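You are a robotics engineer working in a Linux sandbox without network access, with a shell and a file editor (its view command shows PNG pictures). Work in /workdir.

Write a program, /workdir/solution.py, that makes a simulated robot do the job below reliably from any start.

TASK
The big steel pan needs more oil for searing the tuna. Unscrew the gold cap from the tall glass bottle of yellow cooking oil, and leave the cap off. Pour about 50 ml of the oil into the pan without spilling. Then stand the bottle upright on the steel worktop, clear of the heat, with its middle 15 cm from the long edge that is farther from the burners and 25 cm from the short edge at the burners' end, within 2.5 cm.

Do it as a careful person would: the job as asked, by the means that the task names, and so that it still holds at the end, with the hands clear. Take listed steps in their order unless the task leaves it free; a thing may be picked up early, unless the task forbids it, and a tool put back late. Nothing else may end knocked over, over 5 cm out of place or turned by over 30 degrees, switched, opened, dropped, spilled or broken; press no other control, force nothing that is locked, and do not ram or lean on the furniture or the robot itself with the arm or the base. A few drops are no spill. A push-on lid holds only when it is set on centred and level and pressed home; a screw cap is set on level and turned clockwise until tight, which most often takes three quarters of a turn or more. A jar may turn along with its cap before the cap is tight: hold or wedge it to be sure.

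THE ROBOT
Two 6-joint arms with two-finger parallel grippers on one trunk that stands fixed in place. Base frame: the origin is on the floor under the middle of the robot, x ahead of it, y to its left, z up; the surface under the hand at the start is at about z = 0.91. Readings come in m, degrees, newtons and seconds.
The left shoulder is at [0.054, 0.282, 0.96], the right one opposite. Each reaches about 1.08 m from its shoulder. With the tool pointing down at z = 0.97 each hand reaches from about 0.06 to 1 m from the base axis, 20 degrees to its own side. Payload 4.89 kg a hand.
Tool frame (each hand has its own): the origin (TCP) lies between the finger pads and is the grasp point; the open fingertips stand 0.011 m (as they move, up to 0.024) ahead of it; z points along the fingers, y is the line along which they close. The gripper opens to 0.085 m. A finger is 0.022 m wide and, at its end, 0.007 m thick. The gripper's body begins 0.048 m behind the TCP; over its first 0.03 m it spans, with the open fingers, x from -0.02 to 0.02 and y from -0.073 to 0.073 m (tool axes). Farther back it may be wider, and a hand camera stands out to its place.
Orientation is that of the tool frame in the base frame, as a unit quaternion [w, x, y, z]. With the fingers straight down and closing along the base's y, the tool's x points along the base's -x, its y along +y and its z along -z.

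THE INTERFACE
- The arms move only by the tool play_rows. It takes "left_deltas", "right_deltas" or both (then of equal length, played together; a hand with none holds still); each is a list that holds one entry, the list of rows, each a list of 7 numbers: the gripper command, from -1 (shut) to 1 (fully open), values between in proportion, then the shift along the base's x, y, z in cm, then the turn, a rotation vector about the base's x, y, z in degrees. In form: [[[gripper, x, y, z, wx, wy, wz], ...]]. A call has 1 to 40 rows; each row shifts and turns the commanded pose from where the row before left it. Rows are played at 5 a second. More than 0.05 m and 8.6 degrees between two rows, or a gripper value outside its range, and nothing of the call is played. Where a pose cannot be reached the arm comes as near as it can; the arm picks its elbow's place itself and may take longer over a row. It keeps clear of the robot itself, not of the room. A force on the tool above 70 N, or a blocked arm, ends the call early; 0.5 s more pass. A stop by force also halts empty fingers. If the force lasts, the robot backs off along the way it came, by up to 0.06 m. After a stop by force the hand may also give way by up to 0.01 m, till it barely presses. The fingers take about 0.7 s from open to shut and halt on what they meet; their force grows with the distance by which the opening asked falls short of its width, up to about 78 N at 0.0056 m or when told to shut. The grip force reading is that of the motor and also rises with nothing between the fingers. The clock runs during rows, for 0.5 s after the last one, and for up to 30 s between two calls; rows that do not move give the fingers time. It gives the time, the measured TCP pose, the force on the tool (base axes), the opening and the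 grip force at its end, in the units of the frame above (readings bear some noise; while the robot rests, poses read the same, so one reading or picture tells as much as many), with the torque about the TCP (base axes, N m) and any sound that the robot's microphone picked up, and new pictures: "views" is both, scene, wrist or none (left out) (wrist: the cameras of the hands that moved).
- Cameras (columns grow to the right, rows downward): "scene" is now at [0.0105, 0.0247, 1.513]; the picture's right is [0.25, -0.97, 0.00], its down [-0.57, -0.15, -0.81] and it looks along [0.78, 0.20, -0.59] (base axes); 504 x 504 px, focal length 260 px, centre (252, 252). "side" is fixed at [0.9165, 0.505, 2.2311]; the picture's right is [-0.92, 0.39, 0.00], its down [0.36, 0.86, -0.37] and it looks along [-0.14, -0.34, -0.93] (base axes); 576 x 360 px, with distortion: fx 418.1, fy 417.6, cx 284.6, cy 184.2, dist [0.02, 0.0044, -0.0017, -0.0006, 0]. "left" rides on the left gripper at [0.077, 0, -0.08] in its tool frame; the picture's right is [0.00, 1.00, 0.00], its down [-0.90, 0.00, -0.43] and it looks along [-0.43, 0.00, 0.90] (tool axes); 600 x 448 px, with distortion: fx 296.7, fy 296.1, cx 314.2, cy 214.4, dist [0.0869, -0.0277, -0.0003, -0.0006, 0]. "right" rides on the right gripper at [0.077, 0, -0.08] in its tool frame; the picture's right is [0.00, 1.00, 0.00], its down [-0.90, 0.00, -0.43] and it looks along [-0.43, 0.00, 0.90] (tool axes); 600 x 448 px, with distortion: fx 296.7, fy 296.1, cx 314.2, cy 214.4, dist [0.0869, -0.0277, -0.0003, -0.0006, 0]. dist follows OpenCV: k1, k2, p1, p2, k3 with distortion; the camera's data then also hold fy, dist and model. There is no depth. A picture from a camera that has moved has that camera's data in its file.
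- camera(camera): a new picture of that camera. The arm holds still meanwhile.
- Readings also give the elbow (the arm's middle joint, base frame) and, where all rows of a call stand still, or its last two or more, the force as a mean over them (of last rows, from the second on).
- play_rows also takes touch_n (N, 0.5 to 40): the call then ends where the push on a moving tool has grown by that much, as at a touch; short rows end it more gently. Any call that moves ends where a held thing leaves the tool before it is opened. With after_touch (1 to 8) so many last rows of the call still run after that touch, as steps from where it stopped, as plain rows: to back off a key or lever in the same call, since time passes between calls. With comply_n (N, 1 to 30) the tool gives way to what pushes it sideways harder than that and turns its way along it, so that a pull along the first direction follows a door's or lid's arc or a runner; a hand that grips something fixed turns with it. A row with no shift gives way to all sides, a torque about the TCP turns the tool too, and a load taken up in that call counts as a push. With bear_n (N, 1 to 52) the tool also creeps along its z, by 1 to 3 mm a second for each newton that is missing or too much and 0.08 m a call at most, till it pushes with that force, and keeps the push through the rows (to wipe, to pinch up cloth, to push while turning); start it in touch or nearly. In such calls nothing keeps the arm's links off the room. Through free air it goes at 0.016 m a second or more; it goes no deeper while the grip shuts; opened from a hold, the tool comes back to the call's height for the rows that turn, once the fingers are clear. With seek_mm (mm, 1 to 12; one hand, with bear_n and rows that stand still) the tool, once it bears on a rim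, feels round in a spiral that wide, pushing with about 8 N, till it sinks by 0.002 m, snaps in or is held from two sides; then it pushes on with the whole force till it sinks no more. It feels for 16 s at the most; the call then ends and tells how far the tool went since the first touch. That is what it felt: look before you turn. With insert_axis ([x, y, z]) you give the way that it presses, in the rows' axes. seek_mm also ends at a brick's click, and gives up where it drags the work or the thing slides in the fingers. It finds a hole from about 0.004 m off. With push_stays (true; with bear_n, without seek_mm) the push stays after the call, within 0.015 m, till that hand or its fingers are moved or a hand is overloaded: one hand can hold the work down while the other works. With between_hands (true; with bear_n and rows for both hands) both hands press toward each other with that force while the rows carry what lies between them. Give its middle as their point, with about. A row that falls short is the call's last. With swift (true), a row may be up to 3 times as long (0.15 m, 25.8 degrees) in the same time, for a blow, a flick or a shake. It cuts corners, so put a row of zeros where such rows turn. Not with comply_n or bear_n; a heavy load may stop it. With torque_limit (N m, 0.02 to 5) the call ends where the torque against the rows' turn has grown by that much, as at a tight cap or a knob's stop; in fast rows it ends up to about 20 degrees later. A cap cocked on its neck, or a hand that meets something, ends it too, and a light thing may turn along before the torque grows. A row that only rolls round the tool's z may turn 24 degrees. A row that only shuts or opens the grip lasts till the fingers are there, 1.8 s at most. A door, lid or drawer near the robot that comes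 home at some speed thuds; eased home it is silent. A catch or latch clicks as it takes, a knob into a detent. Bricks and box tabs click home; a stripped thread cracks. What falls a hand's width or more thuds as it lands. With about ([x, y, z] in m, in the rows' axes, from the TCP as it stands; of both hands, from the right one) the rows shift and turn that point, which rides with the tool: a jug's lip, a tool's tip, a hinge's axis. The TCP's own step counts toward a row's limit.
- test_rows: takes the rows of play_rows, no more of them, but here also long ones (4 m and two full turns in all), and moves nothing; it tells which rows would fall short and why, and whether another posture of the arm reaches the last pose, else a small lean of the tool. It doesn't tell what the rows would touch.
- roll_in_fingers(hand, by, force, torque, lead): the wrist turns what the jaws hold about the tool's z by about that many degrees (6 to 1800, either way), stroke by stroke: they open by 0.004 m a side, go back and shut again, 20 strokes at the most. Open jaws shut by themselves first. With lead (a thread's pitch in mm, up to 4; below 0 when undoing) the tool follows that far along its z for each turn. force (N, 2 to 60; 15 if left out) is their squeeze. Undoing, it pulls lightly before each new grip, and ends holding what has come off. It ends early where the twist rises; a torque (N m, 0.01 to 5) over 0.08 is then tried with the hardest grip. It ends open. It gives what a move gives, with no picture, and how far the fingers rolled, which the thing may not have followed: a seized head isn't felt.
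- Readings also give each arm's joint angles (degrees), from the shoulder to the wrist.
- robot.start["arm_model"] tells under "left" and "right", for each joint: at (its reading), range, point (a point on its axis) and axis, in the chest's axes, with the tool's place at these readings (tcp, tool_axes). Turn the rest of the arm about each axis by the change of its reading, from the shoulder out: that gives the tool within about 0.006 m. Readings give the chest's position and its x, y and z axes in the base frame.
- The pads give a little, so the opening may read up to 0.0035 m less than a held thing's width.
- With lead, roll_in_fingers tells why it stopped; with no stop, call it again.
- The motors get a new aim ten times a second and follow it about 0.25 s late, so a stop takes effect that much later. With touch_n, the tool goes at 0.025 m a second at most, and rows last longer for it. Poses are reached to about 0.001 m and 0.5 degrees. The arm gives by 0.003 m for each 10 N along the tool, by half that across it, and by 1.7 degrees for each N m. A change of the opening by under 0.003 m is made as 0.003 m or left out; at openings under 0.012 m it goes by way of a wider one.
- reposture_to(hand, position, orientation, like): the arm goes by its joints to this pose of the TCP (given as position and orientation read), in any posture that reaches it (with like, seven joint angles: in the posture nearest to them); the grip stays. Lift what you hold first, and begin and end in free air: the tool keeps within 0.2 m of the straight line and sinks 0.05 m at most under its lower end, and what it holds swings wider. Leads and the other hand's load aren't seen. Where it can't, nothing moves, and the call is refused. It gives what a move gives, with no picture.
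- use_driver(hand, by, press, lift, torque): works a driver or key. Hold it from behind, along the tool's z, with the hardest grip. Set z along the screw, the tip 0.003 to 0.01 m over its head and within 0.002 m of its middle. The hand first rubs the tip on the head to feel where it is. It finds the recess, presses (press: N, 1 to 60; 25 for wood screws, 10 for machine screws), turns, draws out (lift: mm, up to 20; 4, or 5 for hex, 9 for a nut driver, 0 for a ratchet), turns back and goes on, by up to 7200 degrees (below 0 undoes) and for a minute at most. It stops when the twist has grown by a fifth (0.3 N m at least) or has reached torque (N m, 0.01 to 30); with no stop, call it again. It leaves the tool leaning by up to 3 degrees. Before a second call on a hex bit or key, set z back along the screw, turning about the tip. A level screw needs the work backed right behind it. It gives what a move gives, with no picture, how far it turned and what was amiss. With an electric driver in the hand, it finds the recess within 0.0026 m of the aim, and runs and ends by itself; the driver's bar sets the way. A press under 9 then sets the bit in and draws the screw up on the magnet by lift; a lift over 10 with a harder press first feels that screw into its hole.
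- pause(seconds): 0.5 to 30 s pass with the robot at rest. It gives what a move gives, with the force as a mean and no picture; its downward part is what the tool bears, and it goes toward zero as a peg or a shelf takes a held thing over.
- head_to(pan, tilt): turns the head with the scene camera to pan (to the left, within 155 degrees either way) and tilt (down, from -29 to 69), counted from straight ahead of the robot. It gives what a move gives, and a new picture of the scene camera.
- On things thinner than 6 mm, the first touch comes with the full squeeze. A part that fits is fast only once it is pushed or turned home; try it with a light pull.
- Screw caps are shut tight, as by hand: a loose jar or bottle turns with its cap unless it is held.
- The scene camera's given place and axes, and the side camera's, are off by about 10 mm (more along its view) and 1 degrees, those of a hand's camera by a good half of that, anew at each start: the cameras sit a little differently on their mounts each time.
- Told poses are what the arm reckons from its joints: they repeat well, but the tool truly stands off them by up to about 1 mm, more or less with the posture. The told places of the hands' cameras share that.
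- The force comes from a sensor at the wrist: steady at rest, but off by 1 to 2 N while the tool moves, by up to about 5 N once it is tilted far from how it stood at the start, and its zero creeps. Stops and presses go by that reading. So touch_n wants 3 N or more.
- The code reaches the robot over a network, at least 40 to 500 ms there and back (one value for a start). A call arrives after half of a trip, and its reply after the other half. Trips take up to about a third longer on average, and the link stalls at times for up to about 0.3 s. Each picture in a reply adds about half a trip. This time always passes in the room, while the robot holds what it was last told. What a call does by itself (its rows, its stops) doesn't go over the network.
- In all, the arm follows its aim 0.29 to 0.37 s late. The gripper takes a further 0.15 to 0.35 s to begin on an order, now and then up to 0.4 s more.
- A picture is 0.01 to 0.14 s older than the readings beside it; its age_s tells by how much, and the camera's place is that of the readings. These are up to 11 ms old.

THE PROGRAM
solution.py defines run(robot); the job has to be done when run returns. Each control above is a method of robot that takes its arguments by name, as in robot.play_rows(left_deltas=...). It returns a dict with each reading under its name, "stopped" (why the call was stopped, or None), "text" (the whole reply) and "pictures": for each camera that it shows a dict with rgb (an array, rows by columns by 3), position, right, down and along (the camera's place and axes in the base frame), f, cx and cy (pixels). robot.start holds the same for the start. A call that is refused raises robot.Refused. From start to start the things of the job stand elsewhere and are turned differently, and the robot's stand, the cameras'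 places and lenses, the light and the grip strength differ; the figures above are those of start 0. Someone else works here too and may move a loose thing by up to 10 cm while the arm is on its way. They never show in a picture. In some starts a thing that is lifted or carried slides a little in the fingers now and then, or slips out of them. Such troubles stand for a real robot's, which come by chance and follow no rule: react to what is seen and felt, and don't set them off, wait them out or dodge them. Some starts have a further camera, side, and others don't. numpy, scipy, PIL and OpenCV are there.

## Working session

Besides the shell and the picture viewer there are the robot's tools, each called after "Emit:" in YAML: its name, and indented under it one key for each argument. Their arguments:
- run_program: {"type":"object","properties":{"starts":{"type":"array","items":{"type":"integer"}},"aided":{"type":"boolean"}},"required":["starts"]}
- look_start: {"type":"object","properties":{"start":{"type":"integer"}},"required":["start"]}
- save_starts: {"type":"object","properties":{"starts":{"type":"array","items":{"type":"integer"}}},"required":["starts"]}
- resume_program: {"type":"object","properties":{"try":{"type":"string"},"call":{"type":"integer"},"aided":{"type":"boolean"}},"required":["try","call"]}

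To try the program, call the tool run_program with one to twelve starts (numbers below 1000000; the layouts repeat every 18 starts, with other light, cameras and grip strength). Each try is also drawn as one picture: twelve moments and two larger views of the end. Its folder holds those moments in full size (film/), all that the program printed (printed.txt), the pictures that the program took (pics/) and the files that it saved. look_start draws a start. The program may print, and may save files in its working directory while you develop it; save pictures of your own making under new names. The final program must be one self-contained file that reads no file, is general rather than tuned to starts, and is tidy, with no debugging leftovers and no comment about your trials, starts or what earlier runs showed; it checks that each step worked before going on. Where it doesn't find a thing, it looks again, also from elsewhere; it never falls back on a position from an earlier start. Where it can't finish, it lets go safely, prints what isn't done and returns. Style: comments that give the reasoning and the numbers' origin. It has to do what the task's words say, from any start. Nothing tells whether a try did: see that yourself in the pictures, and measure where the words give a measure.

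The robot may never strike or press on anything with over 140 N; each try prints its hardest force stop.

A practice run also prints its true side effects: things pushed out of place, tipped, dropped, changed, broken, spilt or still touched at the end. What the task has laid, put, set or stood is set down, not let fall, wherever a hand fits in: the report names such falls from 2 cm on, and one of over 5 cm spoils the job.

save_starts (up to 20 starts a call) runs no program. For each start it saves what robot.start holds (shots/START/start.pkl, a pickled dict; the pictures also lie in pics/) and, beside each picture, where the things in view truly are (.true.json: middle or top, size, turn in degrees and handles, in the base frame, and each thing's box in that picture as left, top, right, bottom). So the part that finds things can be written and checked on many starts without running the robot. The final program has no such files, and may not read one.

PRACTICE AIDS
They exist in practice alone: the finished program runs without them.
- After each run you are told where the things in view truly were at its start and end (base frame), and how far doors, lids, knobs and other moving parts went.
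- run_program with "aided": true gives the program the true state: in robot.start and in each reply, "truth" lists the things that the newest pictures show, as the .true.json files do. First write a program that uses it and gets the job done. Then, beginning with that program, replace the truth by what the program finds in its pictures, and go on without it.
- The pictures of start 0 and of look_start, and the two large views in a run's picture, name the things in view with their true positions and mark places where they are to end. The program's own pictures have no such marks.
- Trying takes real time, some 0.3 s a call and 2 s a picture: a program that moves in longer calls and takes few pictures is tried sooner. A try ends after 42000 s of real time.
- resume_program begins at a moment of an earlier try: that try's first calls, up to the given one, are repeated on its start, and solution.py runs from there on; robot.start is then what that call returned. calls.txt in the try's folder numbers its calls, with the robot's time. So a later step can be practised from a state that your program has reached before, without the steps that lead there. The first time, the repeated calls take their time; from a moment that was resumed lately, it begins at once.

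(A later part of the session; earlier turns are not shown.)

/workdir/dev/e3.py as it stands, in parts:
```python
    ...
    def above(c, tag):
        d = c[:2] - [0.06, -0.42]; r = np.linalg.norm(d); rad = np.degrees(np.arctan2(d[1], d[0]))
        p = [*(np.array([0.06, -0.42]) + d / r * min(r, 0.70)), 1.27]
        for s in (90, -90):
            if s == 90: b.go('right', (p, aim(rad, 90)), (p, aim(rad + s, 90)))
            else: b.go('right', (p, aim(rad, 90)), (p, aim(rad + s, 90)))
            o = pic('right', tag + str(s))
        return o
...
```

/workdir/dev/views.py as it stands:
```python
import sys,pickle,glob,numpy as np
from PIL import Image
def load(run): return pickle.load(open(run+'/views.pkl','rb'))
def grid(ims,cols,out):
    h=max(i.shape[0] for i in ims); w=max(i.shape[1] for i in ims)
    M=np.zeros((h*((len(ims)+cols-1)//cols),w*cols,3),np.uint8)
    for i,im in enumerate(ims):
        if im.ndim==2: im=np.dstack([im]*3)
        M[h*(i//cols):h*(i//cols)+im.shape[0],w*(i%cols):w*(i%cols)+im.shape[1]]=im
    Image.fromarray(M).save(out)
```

View /workdir/tmp/a.png

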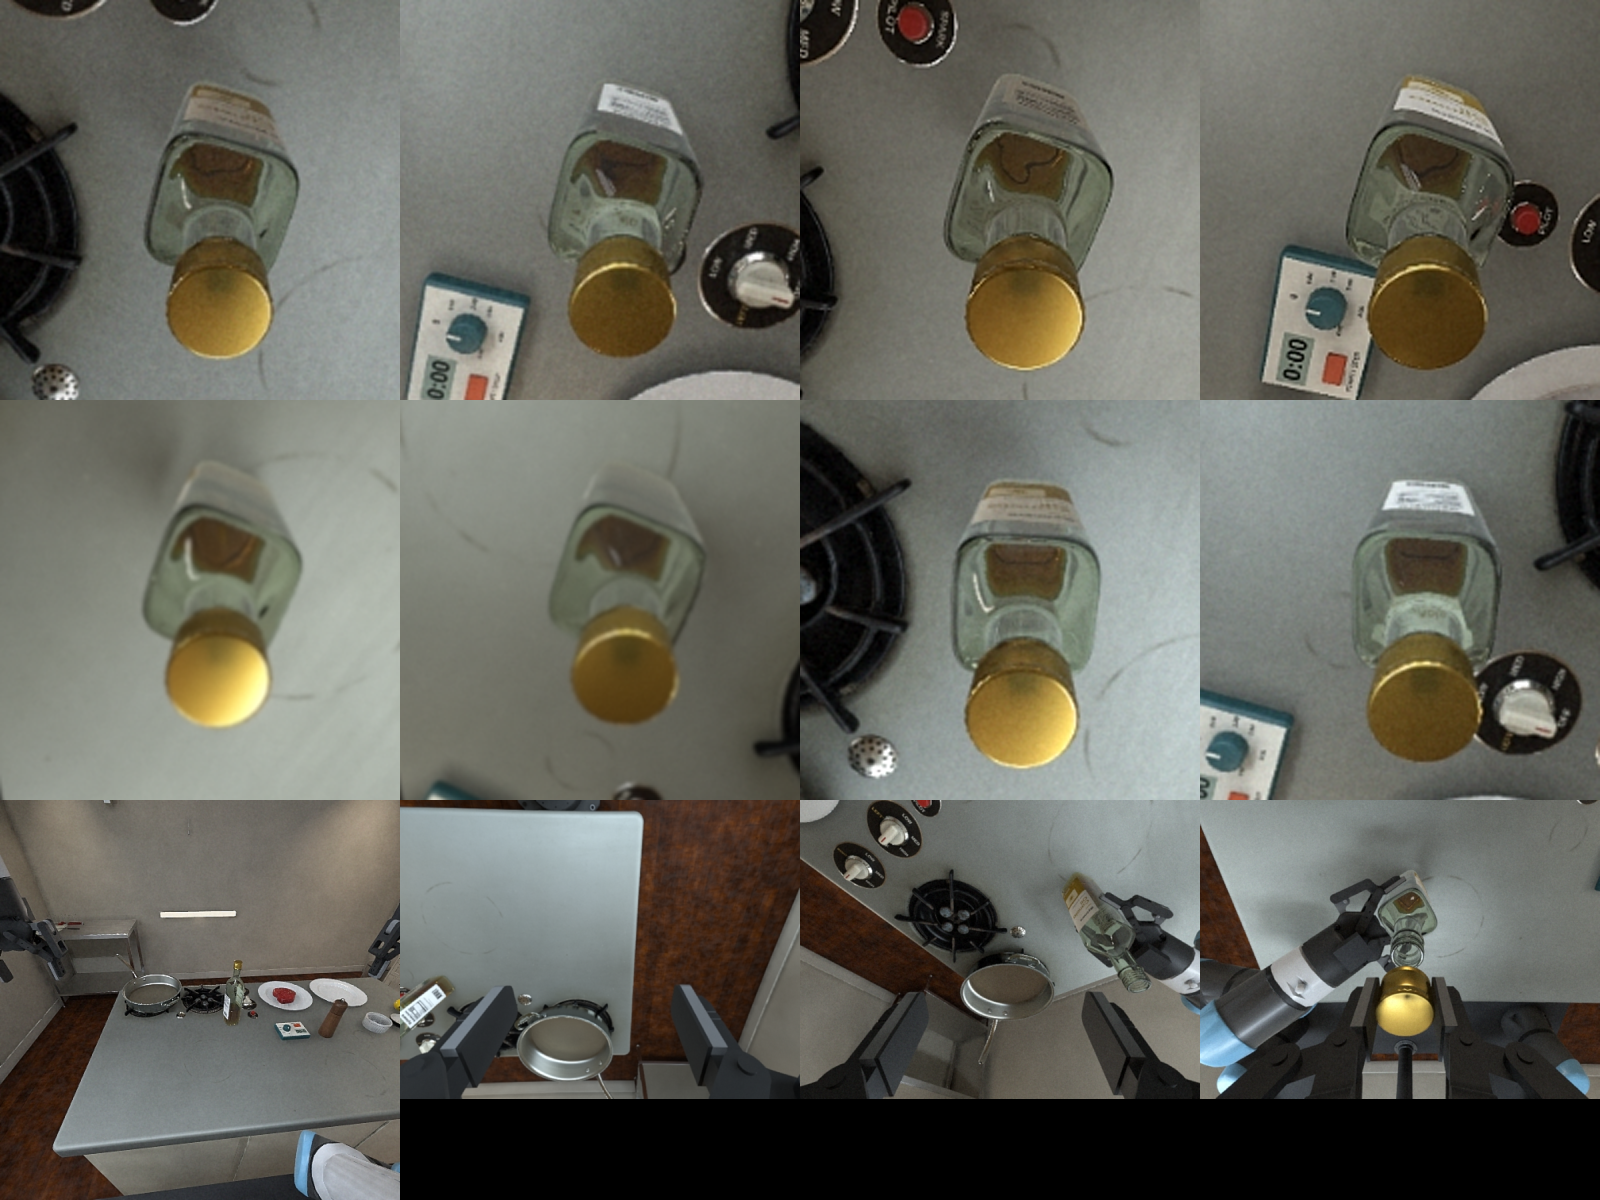

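```bash
cd /workdir && mkdir -p src && cat > src/a_head.py <<'EOF'
"""Unscrew the oil bottle, pour 50 ml into the pan and stand the bottle at its place.

The left hand holds the bottle from the side throughout, the right hand looks from above and
takes the cap off. The wrist's force sensor is too coarse for 46 g of oil, so the left hand's
camera reads the oil's level through the glass, and the oil is poured in measured dips.
"""
import cv2
import numpy as np
from scipy import ndimage
from scipy.spatial.transform import Rotation

UP = np.array([0.0, 0.0, 1.0])

# From the task and the robot's description (m, ml).
WORKTOP_Z = 0.91
FROM_LONG_EDGE, FROM_SHORT_EDGE = 0.15, 0.25
DOSE = 50.0

# Measures of the things (m). The bottle is square, with labels on two opposite faces.
BOTTLE_WIDTH, BOTTLE_HEIGHT = 0.062, 0.288
SHOULDER_HEIGHT = 0.192
CAP_RADIUS, CAP_TOP, CAP_LENGTH = 0.0163, 0.291, 0.02
PAN_RADIUS, PAN_RIM_Z, PAN_FLOOR_Z = 0.138, 0.995, 0.937


class Trouble(Exception):
    """A step can't be finished."""


def flat(heading):
    """The level unit vector at this heading (degrees from x toward y)."""
    return np.array([np.cos(np.radians(heading)), np.sin(np.radians(heading)), 0.0])


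def bearing(vector):
    return float(np.degrees(np.arctan2(vector[1], vector[0])))


def at_height(point, z):
    return np.array([point[0], point[1], z])


def turn(axis, degrees):
    return Rotation.from_rotvec(np.asarray(axis) * degrees, degrees=True).as_matrix()


def aim(heading, pitch):
    """Tool axes for fingers that point at this heading, pitched down, and close level."""
    z = flat(heading) * np.cos(np.radians(pitch)) - UP * np.sin(np.radians(pitch))
    y = flat(heading + 90)
    return np.column_stack([np.cross(y, z), y, z])


def ramp(value, low, high):
    return np.clip((value - low) / (high - low), 0, 1)


EOF
cat > src/b_see.py <<'EOF'
# ---------------------------------------------------------------------------------------------
# Seeing

class View:
    """A picture with its camera's geometry."""

    def __init__(self, picture):
        self.rgb = np.asarray(picture["rgb"], np.float32)
        self.origin = np.asarray(picture["position"], float)
        self.axes = np.array([picture["right"], picture["down"], picture["along"]], float)
        self.matrix = np.array([[picture["f"], 0, picture["cx"]],
                                [0, picture.get("fy", picture["f"]), picture["cy"]], [0, 0, 1]])
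        self.dist = np.asarray(picture.get("dist", np.zeros(5)), float)

    def colours(self, points):
        """The colours seen at a grid of points, and which of the points are in the picture."""
        local = (points - self.origin) @ self.axes.T
        depth = np.maximum(local[..., 2], 1e-3)
        x, y = local[..., 0] / depth, local[..., 1] / depth
        r2 = x * x + y * y
        k1, k2, p1, p2, k3 = self.dist
        bend = 1 + r2 * (k1 + r2 * (k2 + r2 * k3))
        u = (x * bend + 2 * p1 * x * y + p2 * (r2 + 2 * x * x)) * self.matrix[0, 0] + self.matrix[0, 2]
        v = (y * bend + 2 * p2 * x * y + p1 * (r2 + 2 * y * y)) * self.matrix[1, 1] + self.matrix[1, 2]
        rows, columns = self.rgb.shape[:2]
        # Beyond the picture's corners (r2 about 2) the distortion polynomial folds back.
        seen = (r2 < 2.2) & (u >= 2) & (u <= columns - 3) & (v >= 2) & (v <= rows - 3)
        u, v = (np.where(seen, a, 0).astype(np.float32) for a in (u, v))
        return cv2.remap(self.rgb, u, v, cv2.INTER_LINEAR), seen

    def plan(self, centre, half, step):
        """The picture laid out on the level plane through centre: colours, seen, points."""
        ticks = np.arange(-round(half / step), round(half / step) + 1) * step
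        x, y = np.meshgrid(ticks, ticks, indexing="ij")
        points = np.asarray(centre) + np.dstack([x, y, 0 * x])
        return (*self.colours(points), points)

    def on_plane(self, column, row, z):
        """Where a pixel's ray meets the level plane at z; None if it doesn't."""
        x, y = cv2.undistortPoints(np.array([[[column, row]]], float), self.matrix, self.dist)[0, 0]
        ray = np.array([x, y, 1]) @ self.axes
        reach = (z - self.origin[2]) / ray[2]
        return self.origin + reach * ray if reach > 0 else None


def hsv(rgb):
    """Hue (degrees, -60 to 300), saturation (0 to 1) and value (0 to 255)."""
    hue, saturation, value = cv2.split(cv2.cvtColor(np.ascontiguousarray(rgb), cv2.COLOR_RGB2HSV))
    return (hue + 60) % 360 - 60, saturation, value


def gold(rgb):
    """0 to 1. The cap's hue is 35 to 55 degrees; floor and wood lie under 30, walls are pale."""
    hue, saturation, value = hsv(rgb)
    return (ramp(hue, 28, 34) * ramp(hue, 68, 60) * ramp(saturation, 0.35, 0.55)
            * ramp(value, 25, 45))


def cap_candidates(view):
    """Places where a gold spot may be the cap of a standing bottle, the likeliest first."""
    strength = gold(view.rgb)
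    count, labels, stats, middles = cv2.connectedComponentsWithStats((strength > 0.5).astype(np.uint8))
    found = []
    for i in range(1, count):
        spot = view.on_plane(*middles[i], WORKTOP_Z + CAP_TOP - CAP_LENGTH / 2)
        # Farther out than this no arm could take it.
        if spot is None or not (0.25 < spot[0] < 0.95 and abs(spot[1]) < 0.6):
            continue
        depth = (spot - view.origin) @ view.axes[2]
        size = stats[i, cv2.CC_STAT_AREA] / (2 * CAP_RADIUS * view.matrix[0, 0] / depth) ** 2
        if not 0.15 < size < 3:
            continue
        # The oil shows straight below the cap, just over the worktop.
        foot = np.array([[at_height(spot, WORKTOP_Z + z) + view.axes[0] * side
                          for side in np.linspace(-0.02, 0.02, 9)] for z in np.linspace(0, 0.04, 9)])
        colours, seen = view.colours(foot)
        found.append((min(size, 1 / size) * (0.3 + np.mean(gold(colours) * seen)), spot))
    return [at_height(spot, WORKTOP_Z) for _, spot in sorted(found, key=lambda f: -f[0])]


def find_cap(view, near, reach):
    """The middle of the cap's top in a close view from above, within reach of near; or None."""
    step = 0.0005
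    colours, seen, points = view.plan(near, reach + 0.03, step)
    strength = (gold(colours) * seen).astype(np.float32)
    ticks = np.arange(-44, 45) * step
    x, y = np.meshgrid(ticks, ticks, indexing="ij")
    radius = np.hypot(x, y)
    disc = radius < CAP_RADIUS
    best = np.asarray(near)
    for _ in range(2):
        # The cap's side shows toward the camera, so only the far half of the outline is the top's.
        away = flat(bearing(best - view.origin))
        far = x * away[0] + y * away[1] > 0
        inner = far & disc & (radius > CAP_RADIUS - 0.004)
        outer = far & ~disc & (radius < CAP_RADIUS + 0.004)
        kernel = 0.3 * disc / disc.sum() + 0.7 * inner / inner.sum() - outer / outer.sum()
        score = cv2.filter2D(strength, -1, kernel.astype(np.float32), borderType=cv2.BORDER_CONSTANT)
        peak = np.unravel_index(np.argmax(score), score.shape)
        best = points[peak]
    return (best if score[peak] > 0.55 else None), score[peak]


def shoulder_scores(view, cap):
    """For each whole degree of yaw, how well a square fits the dark line round the shoulder."""
    step = 0.0005
    colours, _, _ = view.plan(at_height(cap, WORKTOP_Z + SHOULDER_HEIGHT), 0.06, step)
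    shade = np.log(colours.mean(axis=2) + 10)
    middle = len(shade) // 2
    side, run, slack = (round(v / step) for v in (BOTTLE_WIDTH / 2 - 0.001, 0.018, 0.006))
    scores = np.zeros(180)
    for yaw in range(180):
        turned = cv2.warpAffine(shade, cv2.getRotationMatrix2D((middle, middle), -yaw, 1), shade.shape)
        # Limiting each pixel's share keeps a burner or a knob behind the glass from taking over.
        valley = np.clip(ndimage.gaussian_filter1d(turned, 2, axis=0, order=2), -0.02, 0.02)
        profile = ndimage.maximum_filter1d(valley[:, middle - run:middle + run + 1].mean(axis=1), 3)
        shifts = middle + np.arange(-slack, slack + 1)
        scores[yaw] = np.max(profile[shifts - side] + profile[shifts + side])
    return scores[:90] + scores[90:]


def find_pan(view):
    """The middle of the pan's rim, and how sure that is (0 to 1)."""
    step = 0.003
    colours, seen, points = view.plan([0.8, 0.1, PAN_RIM_Z], 0.5, step)
    shade = np.log(colours.mean(axis=2) + 10)
    slope = np.array([ndimage.gaussian_filter(shade, 1, order=o) for o in ((1, 0), (0, 1))])
    slope *= ndimage.binary_erosion(seen, iterations=4) / (np.hypot(*slope) + 0.03)
    # Edges count by their direction alone, whichever side is the brighter: doubled angles.
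    doubled = (slope[0] + 1j * slope[1]) ** 2
    ticks = np.arange(-52, 53) * step
    offset = ticks[:, None] + 1j * ticks[None, :]
    ring = np.exp(-0.5 * ((abs(offset) - PAN_RADIUS) / 0.004) ** 2)
    kernel = ring / ring.sum() * np.exp(2j * np.angle(offset))
    score = sum(cv2.filter2D(np.float32(part(doubled)), -1, np.float32(part(kernel)),
                             borderType=cv2.BORDER_CONSTANT) for part in (np.real, np.imag))
    # Plates are white and burners black, while the pan's oiled floor is a pale brown.
    hue, saturation, value = hsv(colours)
    brown = seen & (hue > 10) & (hue < 65) & (saturation > 0.15) & (value > 40) & (value < 190)
    disc = np.float32(abs(offset) < 0.75 * PAN_RADIUS)
    score *= ramp(cv2.filter2D(np.float32(brown), -1, disc / disc.sum()), 0.1, 0.35)
    peak = np.unravel_index(np.argmax(score), score.shape)
    return points[peak], float(score[peak])


def fit_line(points):
    """The line that most of the points lie on, as a point and a direction; or None."""
    best = np.zeros(len(points), bool)
    for i in range(0, len(points) - 30, 3):
        direction = points[i + 30] - points[i]
        near = abs(np.cross(points - points[i], direction)[:, 2]) < 0.004 * np.linalg.norm(direction)
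        if near.sum() > best.sum():
            best = near
    if best.sum() < max(60, 0.4 * len(points)):
        return None
    middle = points[best].mean(axis=0)
    return middle, np.linalg.svd(points[best] - middle, full_matrices=False)[2][0]


def find_goal(view):
    """The bottle's place, from a view down on the near long edge and the left short edge."""
    colours, seen, points = view.plan(at_height(view.origin + [0.1, 0, 0], WORKTOP_Z), 0.4, 0.002)
    _, saturation, value = hsv(colours)
    # The steel is pale and bright; the floor is dark red, the robot dark grey.
    bright = np.median(value[180:220, 150:200])
    steel = ndimage.binary_opening(seen & (saturation < 0.35) & (value > 0.55 * bright), iterations=3)
    labels, count = ndimage.label(steel)
    if not count:
        return None
    top = labels == 1 + np.argmax(np.bincount(labels.ravel())[1:])
    inside = ndimage.binary_erosion(seen, iterations=4)
    last = len(top) - 1
    near = [(np.argmax(top[:, j]), j) for j in range(last) if top[:, j].any()]
    left = [(i, last - np.argmax(top[i, ::-1])) for i in range(last) if top[i].any()]
    normals, offsets = [], []
    for edge, inward, distance in ((near, flat(0), FROM_LONG_EDGE), (left, flat(-90), FROM_SHORT_EDGE)):
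        line = fit_line(np.array([points[at] for at in edge if inside[at]]))
        if line is None:
            return None
        normal = np.cross(UP, line[1])
        if abs(normal @ inward) < 0.9:
            return None
        normal *= np.sign(normal @ inward)
        normals.append(normal[:2])
        offsets.append(normal @ line[0] + distance)
    return at_height(np.linalg.solve(normals, offsets), WORKTOP_Z)


EOF
cat > dev/t1.py <<'EOF'
import sys,json; sys.path.insert(0,'dev')
from views import *
exec(open('src/a_head.py').read()+open('src/b_see.py').read())
np.set_printoptions(precision=0,suppress=True,linewidth=200)
mm=lambda a,b: None if a is None else ((np.array(a)[:2]-np.array(b)[:2])*1000).round().astype(int)
for i in range(18):
    s=pickle.load(open(f'shots/{i}/start.pkl','rb'))
    T={t['name']:t for c in ('scene','side') for t in json.load(open(f'shots/{i}/pics/000_{c}.true.json'))['things']}
    st=T['island back strip']['top']; goal=[st[0]+.02,st[1]+.53]; pan=np.array(T['saute pan']['centre'])-0.095*flat(38); c=T['canola oil bottle']['centre']
    V={k:View(p) for k,p in s['pictures'].items()}
    cc=cap_candidates(V['scene'])
    print(i,'cap',len(cc),mm(cc[0] if cc else None,c),'goal',mm(find_goal(V['left']),goal),'pan',*[f'{k} {mm(p,pan)} {q:.2f}' for k in V for p,q in [find_pan(V[k])]])
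for r in sorted(glob.glob('runs/004*')):
    V={(t,c):(View(p),{x['name']:x for x in tr}) for t,c,p,tr,_ in load(r)}
    for tag in ('top','st'):
        caps=[];S=0
        for s in ('90','-90'):
            v,T=V[tag+s,'right']; c=T['lid']['centre']
            cap,q=find_cap(v,[c[0]+.02,c[1]-.01,1.201],0.1); caps.append(cap); S=S+shoulder_scores(v,cap); print(mm(cap,c),round(float(q),2),end=' ')
        S=ndimage.gaussian_filter1d(S,1.5,mode='wrap')
        print(r,tag,mm(np.mean(caps,0),c),'yaw',np.argmax(S),T['canola oil bottle']['yaw']%90,round(S.max()/np.median(S),2),round(S.max(),3))
EOF
python3 dev/t1.py
```

```text
0 cap 2 [-13   6] goal [-4 -7] pan scene [-30   7] 0.41 right [-114  -47] 0.15 left [-18  -8] 0.47 side [ 6 -5] 0.58
1 cap 2 [ 3 -3] goal [ 4 -1] pan scene [ 8 -9] 0.26 right [-16  -9] 0.13 left [-7 -6] 0.47 side [ 5 -9] 0.56
2 cap 1 [-286  131] goal [ 3 -7] pan scene [-16  -6] 0.36 right [ -28 -288] 0.15 left [  5 -15] 0.49 side [-19   6] 0.55
3 cap 2 [-21   7] goal [2 1] pan scene [-31  -3] 0.35 right [-109 -240] 0.15 left [-1 -6] 0.53 side [ 5 -6] 0.55
4 cap 1 [ 41 -14] goal [-3 -9] pan scene [26  6] 0.37 right [ 149 -231] 0.14 left [-10 -12] 0.46 side [ 17 -15] 0.60
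5 cap 2 [-18   2] goal [-3 -7] pan scene [-25 -12] 0.33 right [-148 -378] 0.15 left [-16  -9] 0.46 side [-7  3] 0.52
6 cap 1 [0 4] goal [ 1 -8] pan scene [15  4] 0.26 right [-96 -20] 0.19 left [-21  -2] 0.35 side [ 18 -14] 0.60
7 cap 2 [-23   9] goal [ 2 -3] pan scene [-25  -5] 0.37 right [ -49 -170] 0.15 left [-1 -8] 0.53 side [8 4] 0.56
8 cap 2 [11 -4] goal [ 1 -9] pan scene [ 3 -8] 0.40 right [ -21 -368] 0.18 left [  0 -17] 0.47 side [-15 -11] 0.61
9 cap 2 [-42   3] goal [  5 -14] pan scene [-49 -14] 0.31 right [   8 -410] 0.17 left [-16 -11] 0.46 side [-1 10] 0.53
10 cap 2 [  1 -16] goal [-2 -7] pan scene [ -1 -18] 0.39 right [  20 -240] 0.18 left [-22  -3] 0.44 side [-4 -9] 0.59
11 cap 2 [ 16 -12] goal [6 3] pan scene [ 5 -5] 0.35 right [-19  -2] 0.19 left [ 5 -5] 0.47 side [ 5 -8] 0.60
12 cap 2 [ 5 -4] goal [  3 -13] pan scene [-3 -6] 0.36 right [-87 -30] 0.19 left [ -6 -15] 0.34 side [ 12 -12] 0.56
13 cap 3 [-29   5] goal [-1 -2] pan scene [-40  -5] 0.42 right [ -55 -395] 0.16 left [-16  -5] 0.54 side [14 -8] 0.58
14 cap 1 [ 29 -10] goal [-1  1] pan scene [32 -1] 0.41 right [-118 -391] 0.25 left [-10  -4] 0.51 side [ 8 -7] 0.56
15 cap 2 [-29  26] goal [ 7 -1] pan scene [-37  19] 0.33 right [  74 -287] 0.11 left [-4 -8] 0.48 side [20  1] 0.57
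16 cap 2 [-2 11] goal [1 4] pan scene [-16   9] 0.34 right [-28 -12] 0.24 left [-4  0] 0.49 side [-1 -6] 0.54
17 cap 3 [-8  4] goal [ 2 -3] pan scene [-7 -1] 0.39 right [-130 -406] 0.17 left [ -4 -10] 0.51 side [23 -4] 0.57
[4 0] 0.83 [-2 -1] 0.86 runs/004_start1 top [1 0] yaw 1 0.0 2.85 0.095Traceback (most recent call last):
  File "/workdir/dev/t1.py", line 19, in <module>
    cap,q=find_cap(v,[c[0]+.02,c[1]-.01,1.201],0.1); caps.append(cap); S=S+shoulder_scores(v,cap); print(mm(cap,c),round(float(q),2),end=' ')
                                                                           ~~~~~~~~~~~~~~~^^^^^^^
  File "<string>", line 164, in shoulder_scores
  File "<string>", line 40, in at_height
TypeError: 'NoneType' object is not subscriptable
```

```bash
cd /workdir && sed -n 13,22p runs/004_start1/printed.txt | cut -c1-140; sed -i 's/caps.append(cap); S=S+shoulder_scores(v,cap);/cap=np.array([9,9,1.2]) if cap is None else cap; caps.append(cap); S=S+shoulder_scores(v,cap);/; s/^for i in range(18):/for i in range(18*(len(sys.argv)>1)):/' dev/t1.py; time python3 dev/t1.py
```

```text
go left [ 0.6544 -0.2402  1.0491] err [ 0.0004 -0.0002 -0.0009] 0.23 [50.2, 50.8, 0.0, 63.0, 167.5, 134.0, 27.2] [0.5, 0.9, -3.5] [0.02, 0.2
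go left [ 0.5468 -0.0155  1.0519] err [-0.0012  0.001   0.0019] 0.54 [15.7, 16.6, 0.0, 123.1, 197.3, 50.6, -21.8] [0.5, 0.8, -4.2] [0.09, 0.
STOPPED play_rows stopped in row 8 (left hand): the force on the tool changed by as much as was asked; the commanded pose now lies on the ro
go left [ 0.548  -0.0163  1.0348] err [0.     0.0002 0.0098] 0.23 [15.9, 18.6, 0.0, 123.5, 199.3, 51.2, -22.2] [0.7, 1.2, -3.5] [-0.01, 0.11
go right [ 0.5508 -0.019   1.27  ] err [0.0008 0.001  0.    ] 0.19 [27.0, 22.2, 0.0, 43.9, 66.1, 89.8, -102.3] [-0.4, 0.0, 0.6] [0.0, -0.06,
go right [ 0.5487 -0.0204  1.2703] err [-0.0013 -0.0004  0.0003] 0.48 [27.0, 21.7, 0.0, 44.6, 66.5, 89.9, 78.2] [-0.8, 0.2, 1.0] [-0.03, -0.
bottle [0.551, -0.021, 1.054] -58.0 0
go right [ 0.5517 -0.0216  1.2389] err [ 0.0007 -0.0006 -0.0011] 0.3 [26.8, 20.0, 0.0, 51.9, 72.0, 90.0, 6.5] [-0.8, 0.3, 1.0] [-0.05, -0.11
go right [ 0.5509 -0.0207  1.2045] err [-0.0001  0.0003  0.0005] 0.19 [26.9, 18.5, 0.0, 59.2, 77.8, 90.0, 6.7] [0.1, 0.5, 1.0] [-0.08, 0.02,
STOPPED roll_in_fingers it has come off its thread and is still held
[4 0] 0.83 [-2 -1] 0.86 runs/004_start1 top [1 0] yaw 1 0.0 2.85 0.095
[8449 9021] 0.44 [-2 -1] 0.84 runs/004_start1 st [4224 4510] yaw 33 32.0 2.72 0.043
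[2 5] 0.92 [ 0 -4] 0.95 runs/004_start2 top [1 1] yaw 86 86.0 2.26 0.094
[8449 9019] 0.47 [ 2 -3] 0.95 runs/004_start2 st [4225 4508] yaw 31 30.0 2.49 0.035
[10 -9] 0.56 [-7  9] 0.8 runs/004_start3 top [1 0] yaw 9 11.0 2.19 0.055
[8449 9021] 0.5 [-9  8] 0.8 runs/004_start3 st [4220 4514] yaw 29 30.0 2.06 0.029
[3 3] 0.86 [-1 -3] 0.92 runs/004_start4 top [1 0] yaw 15 15.0 2.94 0.103
[8449 9020] 0.44 [-1 -4] 0.92 runs/004_start4 st [4224 4508] yaw 32 31.0 1.74 0.029
real	0m3.365s
user	0m3.245s
sys	0m0.320s
```

```bash
cd /workdir && python3 -c "
import sys; sys.path.insert(0,'dev')
from views import *
exec(open('src/a_head.py').read()+open('src/b_see.py').read())
ims=[];ims2=[]
for r in sorted(glob.glob('runs/004*'))[:4]:
    V={(t,c):p for t,c,p,_,_ in load(r)}
    a=cv2.resize(V['st90','right']['rgb'][130:280,230:380],None,fx=2,fy=2,interpolation=cv2.INTER_CUBIC)
    ims.append(a); ims2.append((gold(np.float32(a))*255).astype(np.uint8)); print(a[160:250:15,160].tolist())
grid(ims+ims2,4,'tmp/a.png')
"
```

```text
[[157, 133, 67], [196, 164, 78], [233, 202, 99], [250, 230, 130], [255, 255, 185], [81, 75, 50]]
[[132, 107, 49], [155, 126, 56], [194, 160, 72], [218, 189, 97], [222, 212, 130], [224, 222, 185]]
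[[204, 170, 76], [231, 203, 98], [242, 236, 144], [63, 58, 36], [46, 45, 44], [45, 46, 45]]
[[160, 143, 68], [198, 172, 84], [239, 210, 105], [254, 241, 137], [255, 251, 186], [255, 255, 252]]
```

View /workdir/tmp/a.png

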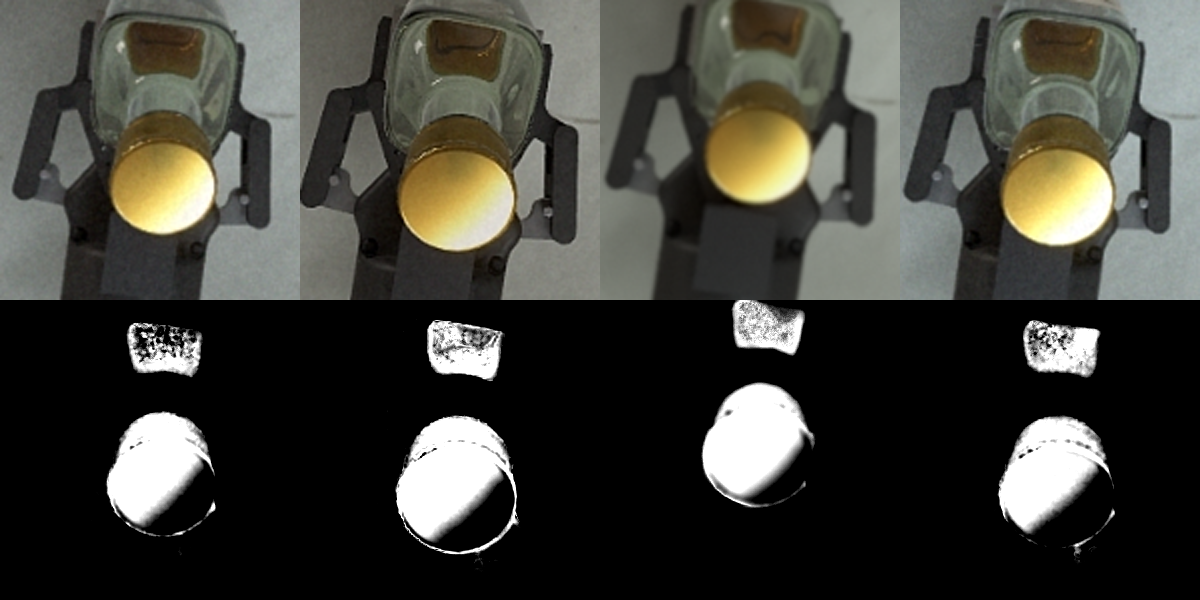

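```bash
cd /workdir && python3 - <<'EOF'
s=open('src/b_see.py').read()
a=s.index('def find_cap('); b=s.index('def shoulder_scores')
s=s[:a]+'''def spread(image, kernel):
    return cv2.filter2D(np.float32(image), -1, np.float32(kernel), borderType=cv2.BORDER_CONSTANT)


def best_circle(colours, seen, radii, inside):
    """The cell that a circle of one of these radii (in cells) is centred on, and the share of
    its outline that shows. Only circles that hold a fair part of the mask inside count."""
    shade = np.log(colours + 10)
    slope = ndimage.gaussian_filter(shade, (1, 1, 0), order=(1, 0, 0)) \\
        + 1j * ndimage.gaussian_filter(shade, (1, 1, 0), order=(0, 1, 0))
    # Squaring doubles the angle, so an edge counts whichever side is brighter: metal has glare.
    edges = (slope ** 2).mean(axis=2) / (np.sqrt((abs(slope) ** 2).mean(axis=2)) + 0.02) ** 2
    edges *= ndimage.binary_erosion(seen, iterations=4)
    ticks = np.arange(-round(max(radii)) - 5, round(max(radii)) + 6)
    offset = ticks[:, None] + 1j * ticks[None, :]
    score = 0
    for radius in radii:
        ring = np.exp(-0.5 * ((abs(offset) - radius) / 1.2) ** 2)
        kernel = ring / ring.sum() * np.exp(2j * np.angle(offset))
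        score = np.maximum(score, spread(edges.real, kernel.real) + spread(edges.imag, kernel.imag))
    disc = abs(offset) < 0.75 * max(radii)
    score *= ramp(spread(inside * seen, disc / disc.sum()), 0.1, 0.35)
    peak = np.unravel_index(np.argmax(score), score.shape)
    return peak, float(score[peak])


def find_cap(view, near, reach):
    """The middle of the cap's top in a close view from above, within reach of near; or None."""
    step = 0.0005
    colours, seen, points = view.plan(near, reach + 0.03, step)
    # The camera's height is a few percent off, and so is the cap's apparent size.
    radii = CAP_RADIUS / step * np.array([0.9, 0.95, 1, 1.05, 1.1])
    peak, score = best_circle(colours, seen, radii, gold(colours))
    return (points[peak] if score > 0.3 else None), score


'''+s[b:]
a=s.index('def find_pan('); b=s.index('def fit_line')
s=s[:a]+'''def find_pan(view):
    """The middle of the pan's rim; or None."""
    step = 0.003
    colours, seen, points = view.plan([0.8, 0.1, PAN_RIM_Z], 0.5, step)
    # Plates are white and burners black, while the pan's floor is a pale brown.
    hue, saturation, value = hsv(colours)
    brown = (hue > 10) & (hue < 65) & (saturation > 0.15) & (value > 40) & (value < 190)
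    peak, score = best_circle(colours, seen, [PAN_RADIUS / step], brown)
    return points[peak], score


'''+s[b:]
s+='''def face_view(view, foot, heading, half, heights):
    """The picture laid out on the plane of the bottle's near face, for a camera that looks at
    this heading: colours and seen by height and sideways offset, and those offsets."""
    sides = np.arange(-half, half, 0.0005)
    face = np.asarray(foot) - flat(heading) * BOTTLE_WIDTH / 2
    points = face + heights[:, None, None] * UP + sides[None, :, None] * flat(heading + 90)
    return (*view.colours(points), sides)


def amber(rgb):
    """0 to 1. Oil takes the blue out of whatever lies behind it; bare glass hardly does."""
    return ramp(np.log((rgb[..., 0] + 4) / (rgb[..., 2] + 4)), 0.4, 0.9)


def oil_span(view, foot, heading):
    """Sideways offset and width of the oil that shows under the label; or None."""
    colours, seen, sides = face_view(view, foot, heading, 0.08, np.arange(0.01, 0.024, 0.001))
    strength = ndimage.gaussian_filter1d(np.median(amber(colours) * seen, axis=0), 2)
    labels, count = ndimage.label(ndimage.binary_closing(strength > 0.3, iterations=8))
    if not count:
        return None
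    run = sides[labels == 1 + np.argmax(np.bincount(labels)[1:])]
    return run.mean(), run[-1] - run[0]


def oil_level(view, foot, heading):
    """The oil's height over foot on a clear face, and how sharp the line is (0 to 1)."""
    step = 0.0002
    heights = np.arange(0.0, 0.16, step)
    colours, seen, _ = face_view(view, foot, heading, 0.018, heights)
    rows = seen.all(axis=1)
    profile = np.median(amber(colours[rows]), axis=1)
    # The level is the height that best parts the rows into oil below and none above.
    split = int(np.argmax(np.cumsum(profile - 0.5)))
    margin = round(0.003 / step)
    if not margin <= split < len(profile) - margin:
        return None, 0.0
    sharpness = profile[split - margin:split].mean() - profile[split + 1:split + margin].mean()
    return heights[rows][split], float(sharpness)


'''
open('src/b_see.py','w').write(s)
EOF
cat >> dev/t1.py <<'EOF'
ims=[]
for r in sorted(glob.glob('runs/004*')):
    for t,c,p,tr,now in load(r):
        if c!='left' or t in('survey','tilt','st','air2'): continue
        v=View(p); T={x['name']:x for x in tr}['canola oil bottle']; foot=np.array(T['centre'])-UP*.144; h=bearing(v.axes[2])
        col,seen,sides=face_view(v,foot,h,0.04,np.arange(-0.01,0.17,0.0005)); ims.append(np.uint8(col*seen[...,None])[::-1,::-1])
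        sp=oil_span(v,foot,h); l=oil_level(v,foot,h)
        print(r[-2:],t,None if sp is None else np.array(sp)*1000,l[0] and round(l[0]*1000,1),round(l[1],2))
grid(ims,10,'tmp/a.png')
L=pickle.load(open('runs/003_start0/log.pkl','rb'))
import re
E=np.array([[float(x) for x in re.search(r'err \[([^]]*)\]',l).group(1).split()] for l in open('runs/003_start0/printed.txt') if l.startswith('go left')])
print('corr',(E[1:]*E[:-1]).sum()/(E*E).sum())
EOF
python3 dev/t1.py
```

```text
[3 2] 0.57 [-1 -3] 0.65 runs/004_start1 top [ 1 -1] yaw 1 0.0 2.59 0.101
[1 3] 0.71 [ 0 -3] 0.66 runs/004_start1 st [0 0] yaw 32 32.0 2.62 0.088
[2 5] 0.59 [ 0 -4] 0.68 runs/004_start2 top [1 1] yaw 86 86.0 2.26 0.094
[-1  5] 0.75 [ 2 -3] 0.68 runs/004_start2 st [0 1] yaw 30 30.0 2.96 0.089
[ 9 -6] 0.5 [-7  7] 0.62 runs/004_start3 top [1 0] yaw 9 11.0 2.25 0.057
[10 -5] 0.65 [-8  7] 0.62 runs/004_start3 st [1 1] yaw 29 30.0 2.18 0.069
[3 4] 0.58 [-1 -4] 0.63 runs/004_start4 top [1 0] yaw 15 15.0 2.94 0.103
[0 5] 0.73 [ 0 -5] 0.66 runs/004_start4 st [0 0] yaw 32 31.0 2.18 0.085
t1 pre [ 8. 45.] 86.4 0.18
t1 held None 87.8 0.93
t1 gauge None 88.6 0.75
t1 air None 44.4 0.33
t1 end [ 3. 47.] 66.4 0.59
t2 pre [-6. 53.] 72.0 0.58
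t2 held None 72.4 0.95
t2 gauge None 72.2 0.66
t2 air None 49.8 0.24
t2 end [-5. 50.] 70.4 0.47
t3 pre [ 4. 56.] 82.8 0.92
t3 held None 83.0 0.95
t3 gauge None 83.2 0.74
t3 air None 82.4 0.45
t3 end None 82.6 0.92
t4 pre [-12.  52.] None 0.0
t4 held None None 0.0
t4 gauge None None 0.0
t4 air None None 0.0
t4 end [-8. 44.] 24.8 0.33
corr -0.28299894403379094
```

View /workdir/tmp/a.png

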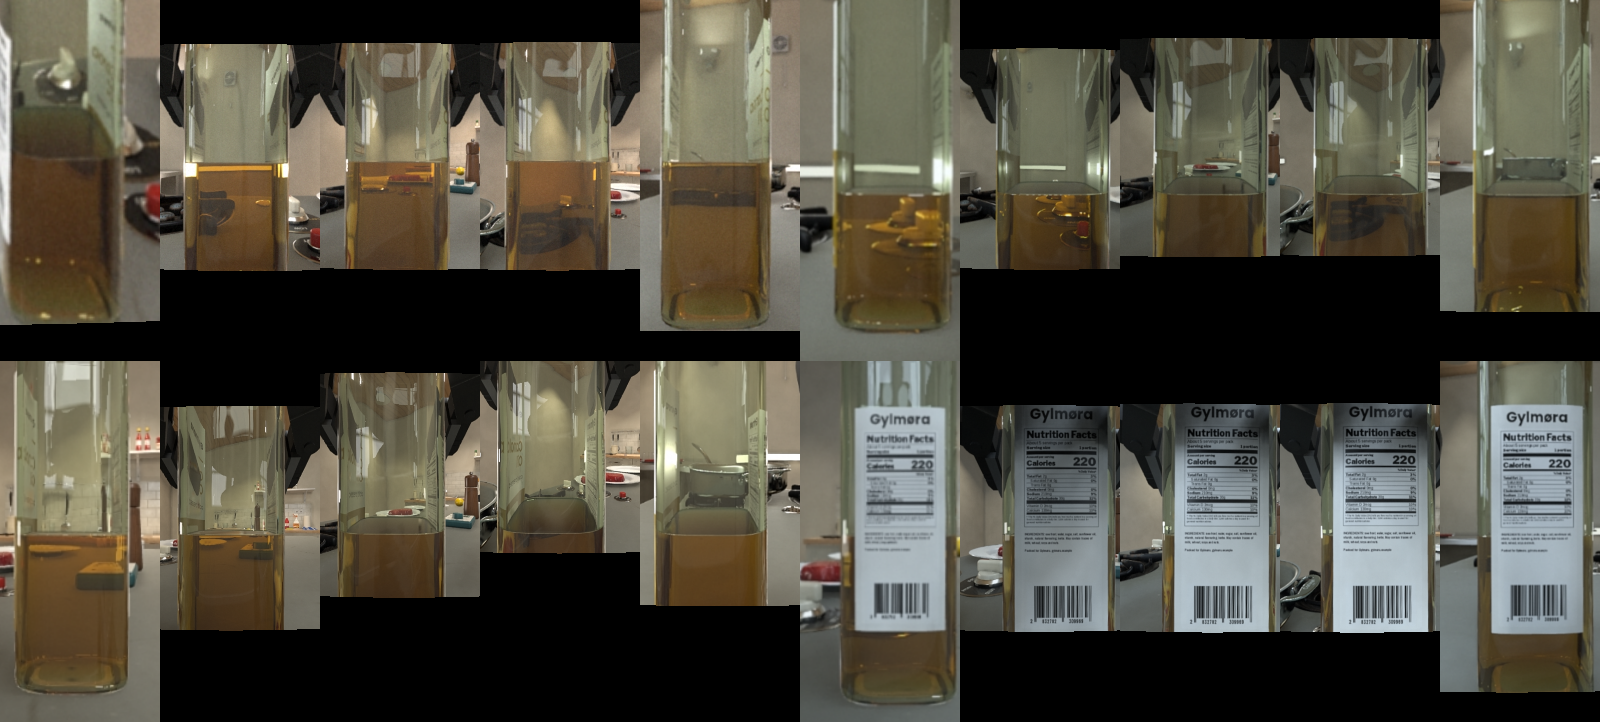

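```bash
cd /workdir
cat > dev/t2.py <<'EOF'
import sys,json; sys.path.insert(0,'dev')
from views import *
exec(open('src/a_head.py').read()+open('src/b_see.py').read())
ims=[]
for r in sorted(glob.glob('runs/004*')):
    for t,c,p,tr,now in load(r):
        if c!='left' or t not in('gauge','air','end'): continue
        v=View(p); T={x['name']:x for x in tr}['canola oil bottle']; foot=np.array(T['centre'])-UP*.144; h=bearing(v.axes[2])
        col,seen,sides=face_view(v,foot,h,0.018,np.arange(-0.01,0.17,0.0005)); l=np.log(col+4)
        im=np.full((len(col),150,3),255,np.uint8); im[:,30]=0; im[:,80]=200; im[:,130]=200
        for f,cl in ((l[...,0]-l[...,1],(255,0,0)),(l[...,0]-l[...,2],(0,0,255))):
            pr=np.median(f,1); pts=np.array([[30+100*pr[i],i] for i in range(len(pr)) if seen[i].all()],np.int32); cv2.polylines(im,[pts],False,cl)
        ims.append(np.hstack([np.uint8(col*seen[...,None]),im])[::-1])
grid(ims,6,'tmp/a.png')
EOF
python3 dev/t2.py
```

```text
(no output)
```

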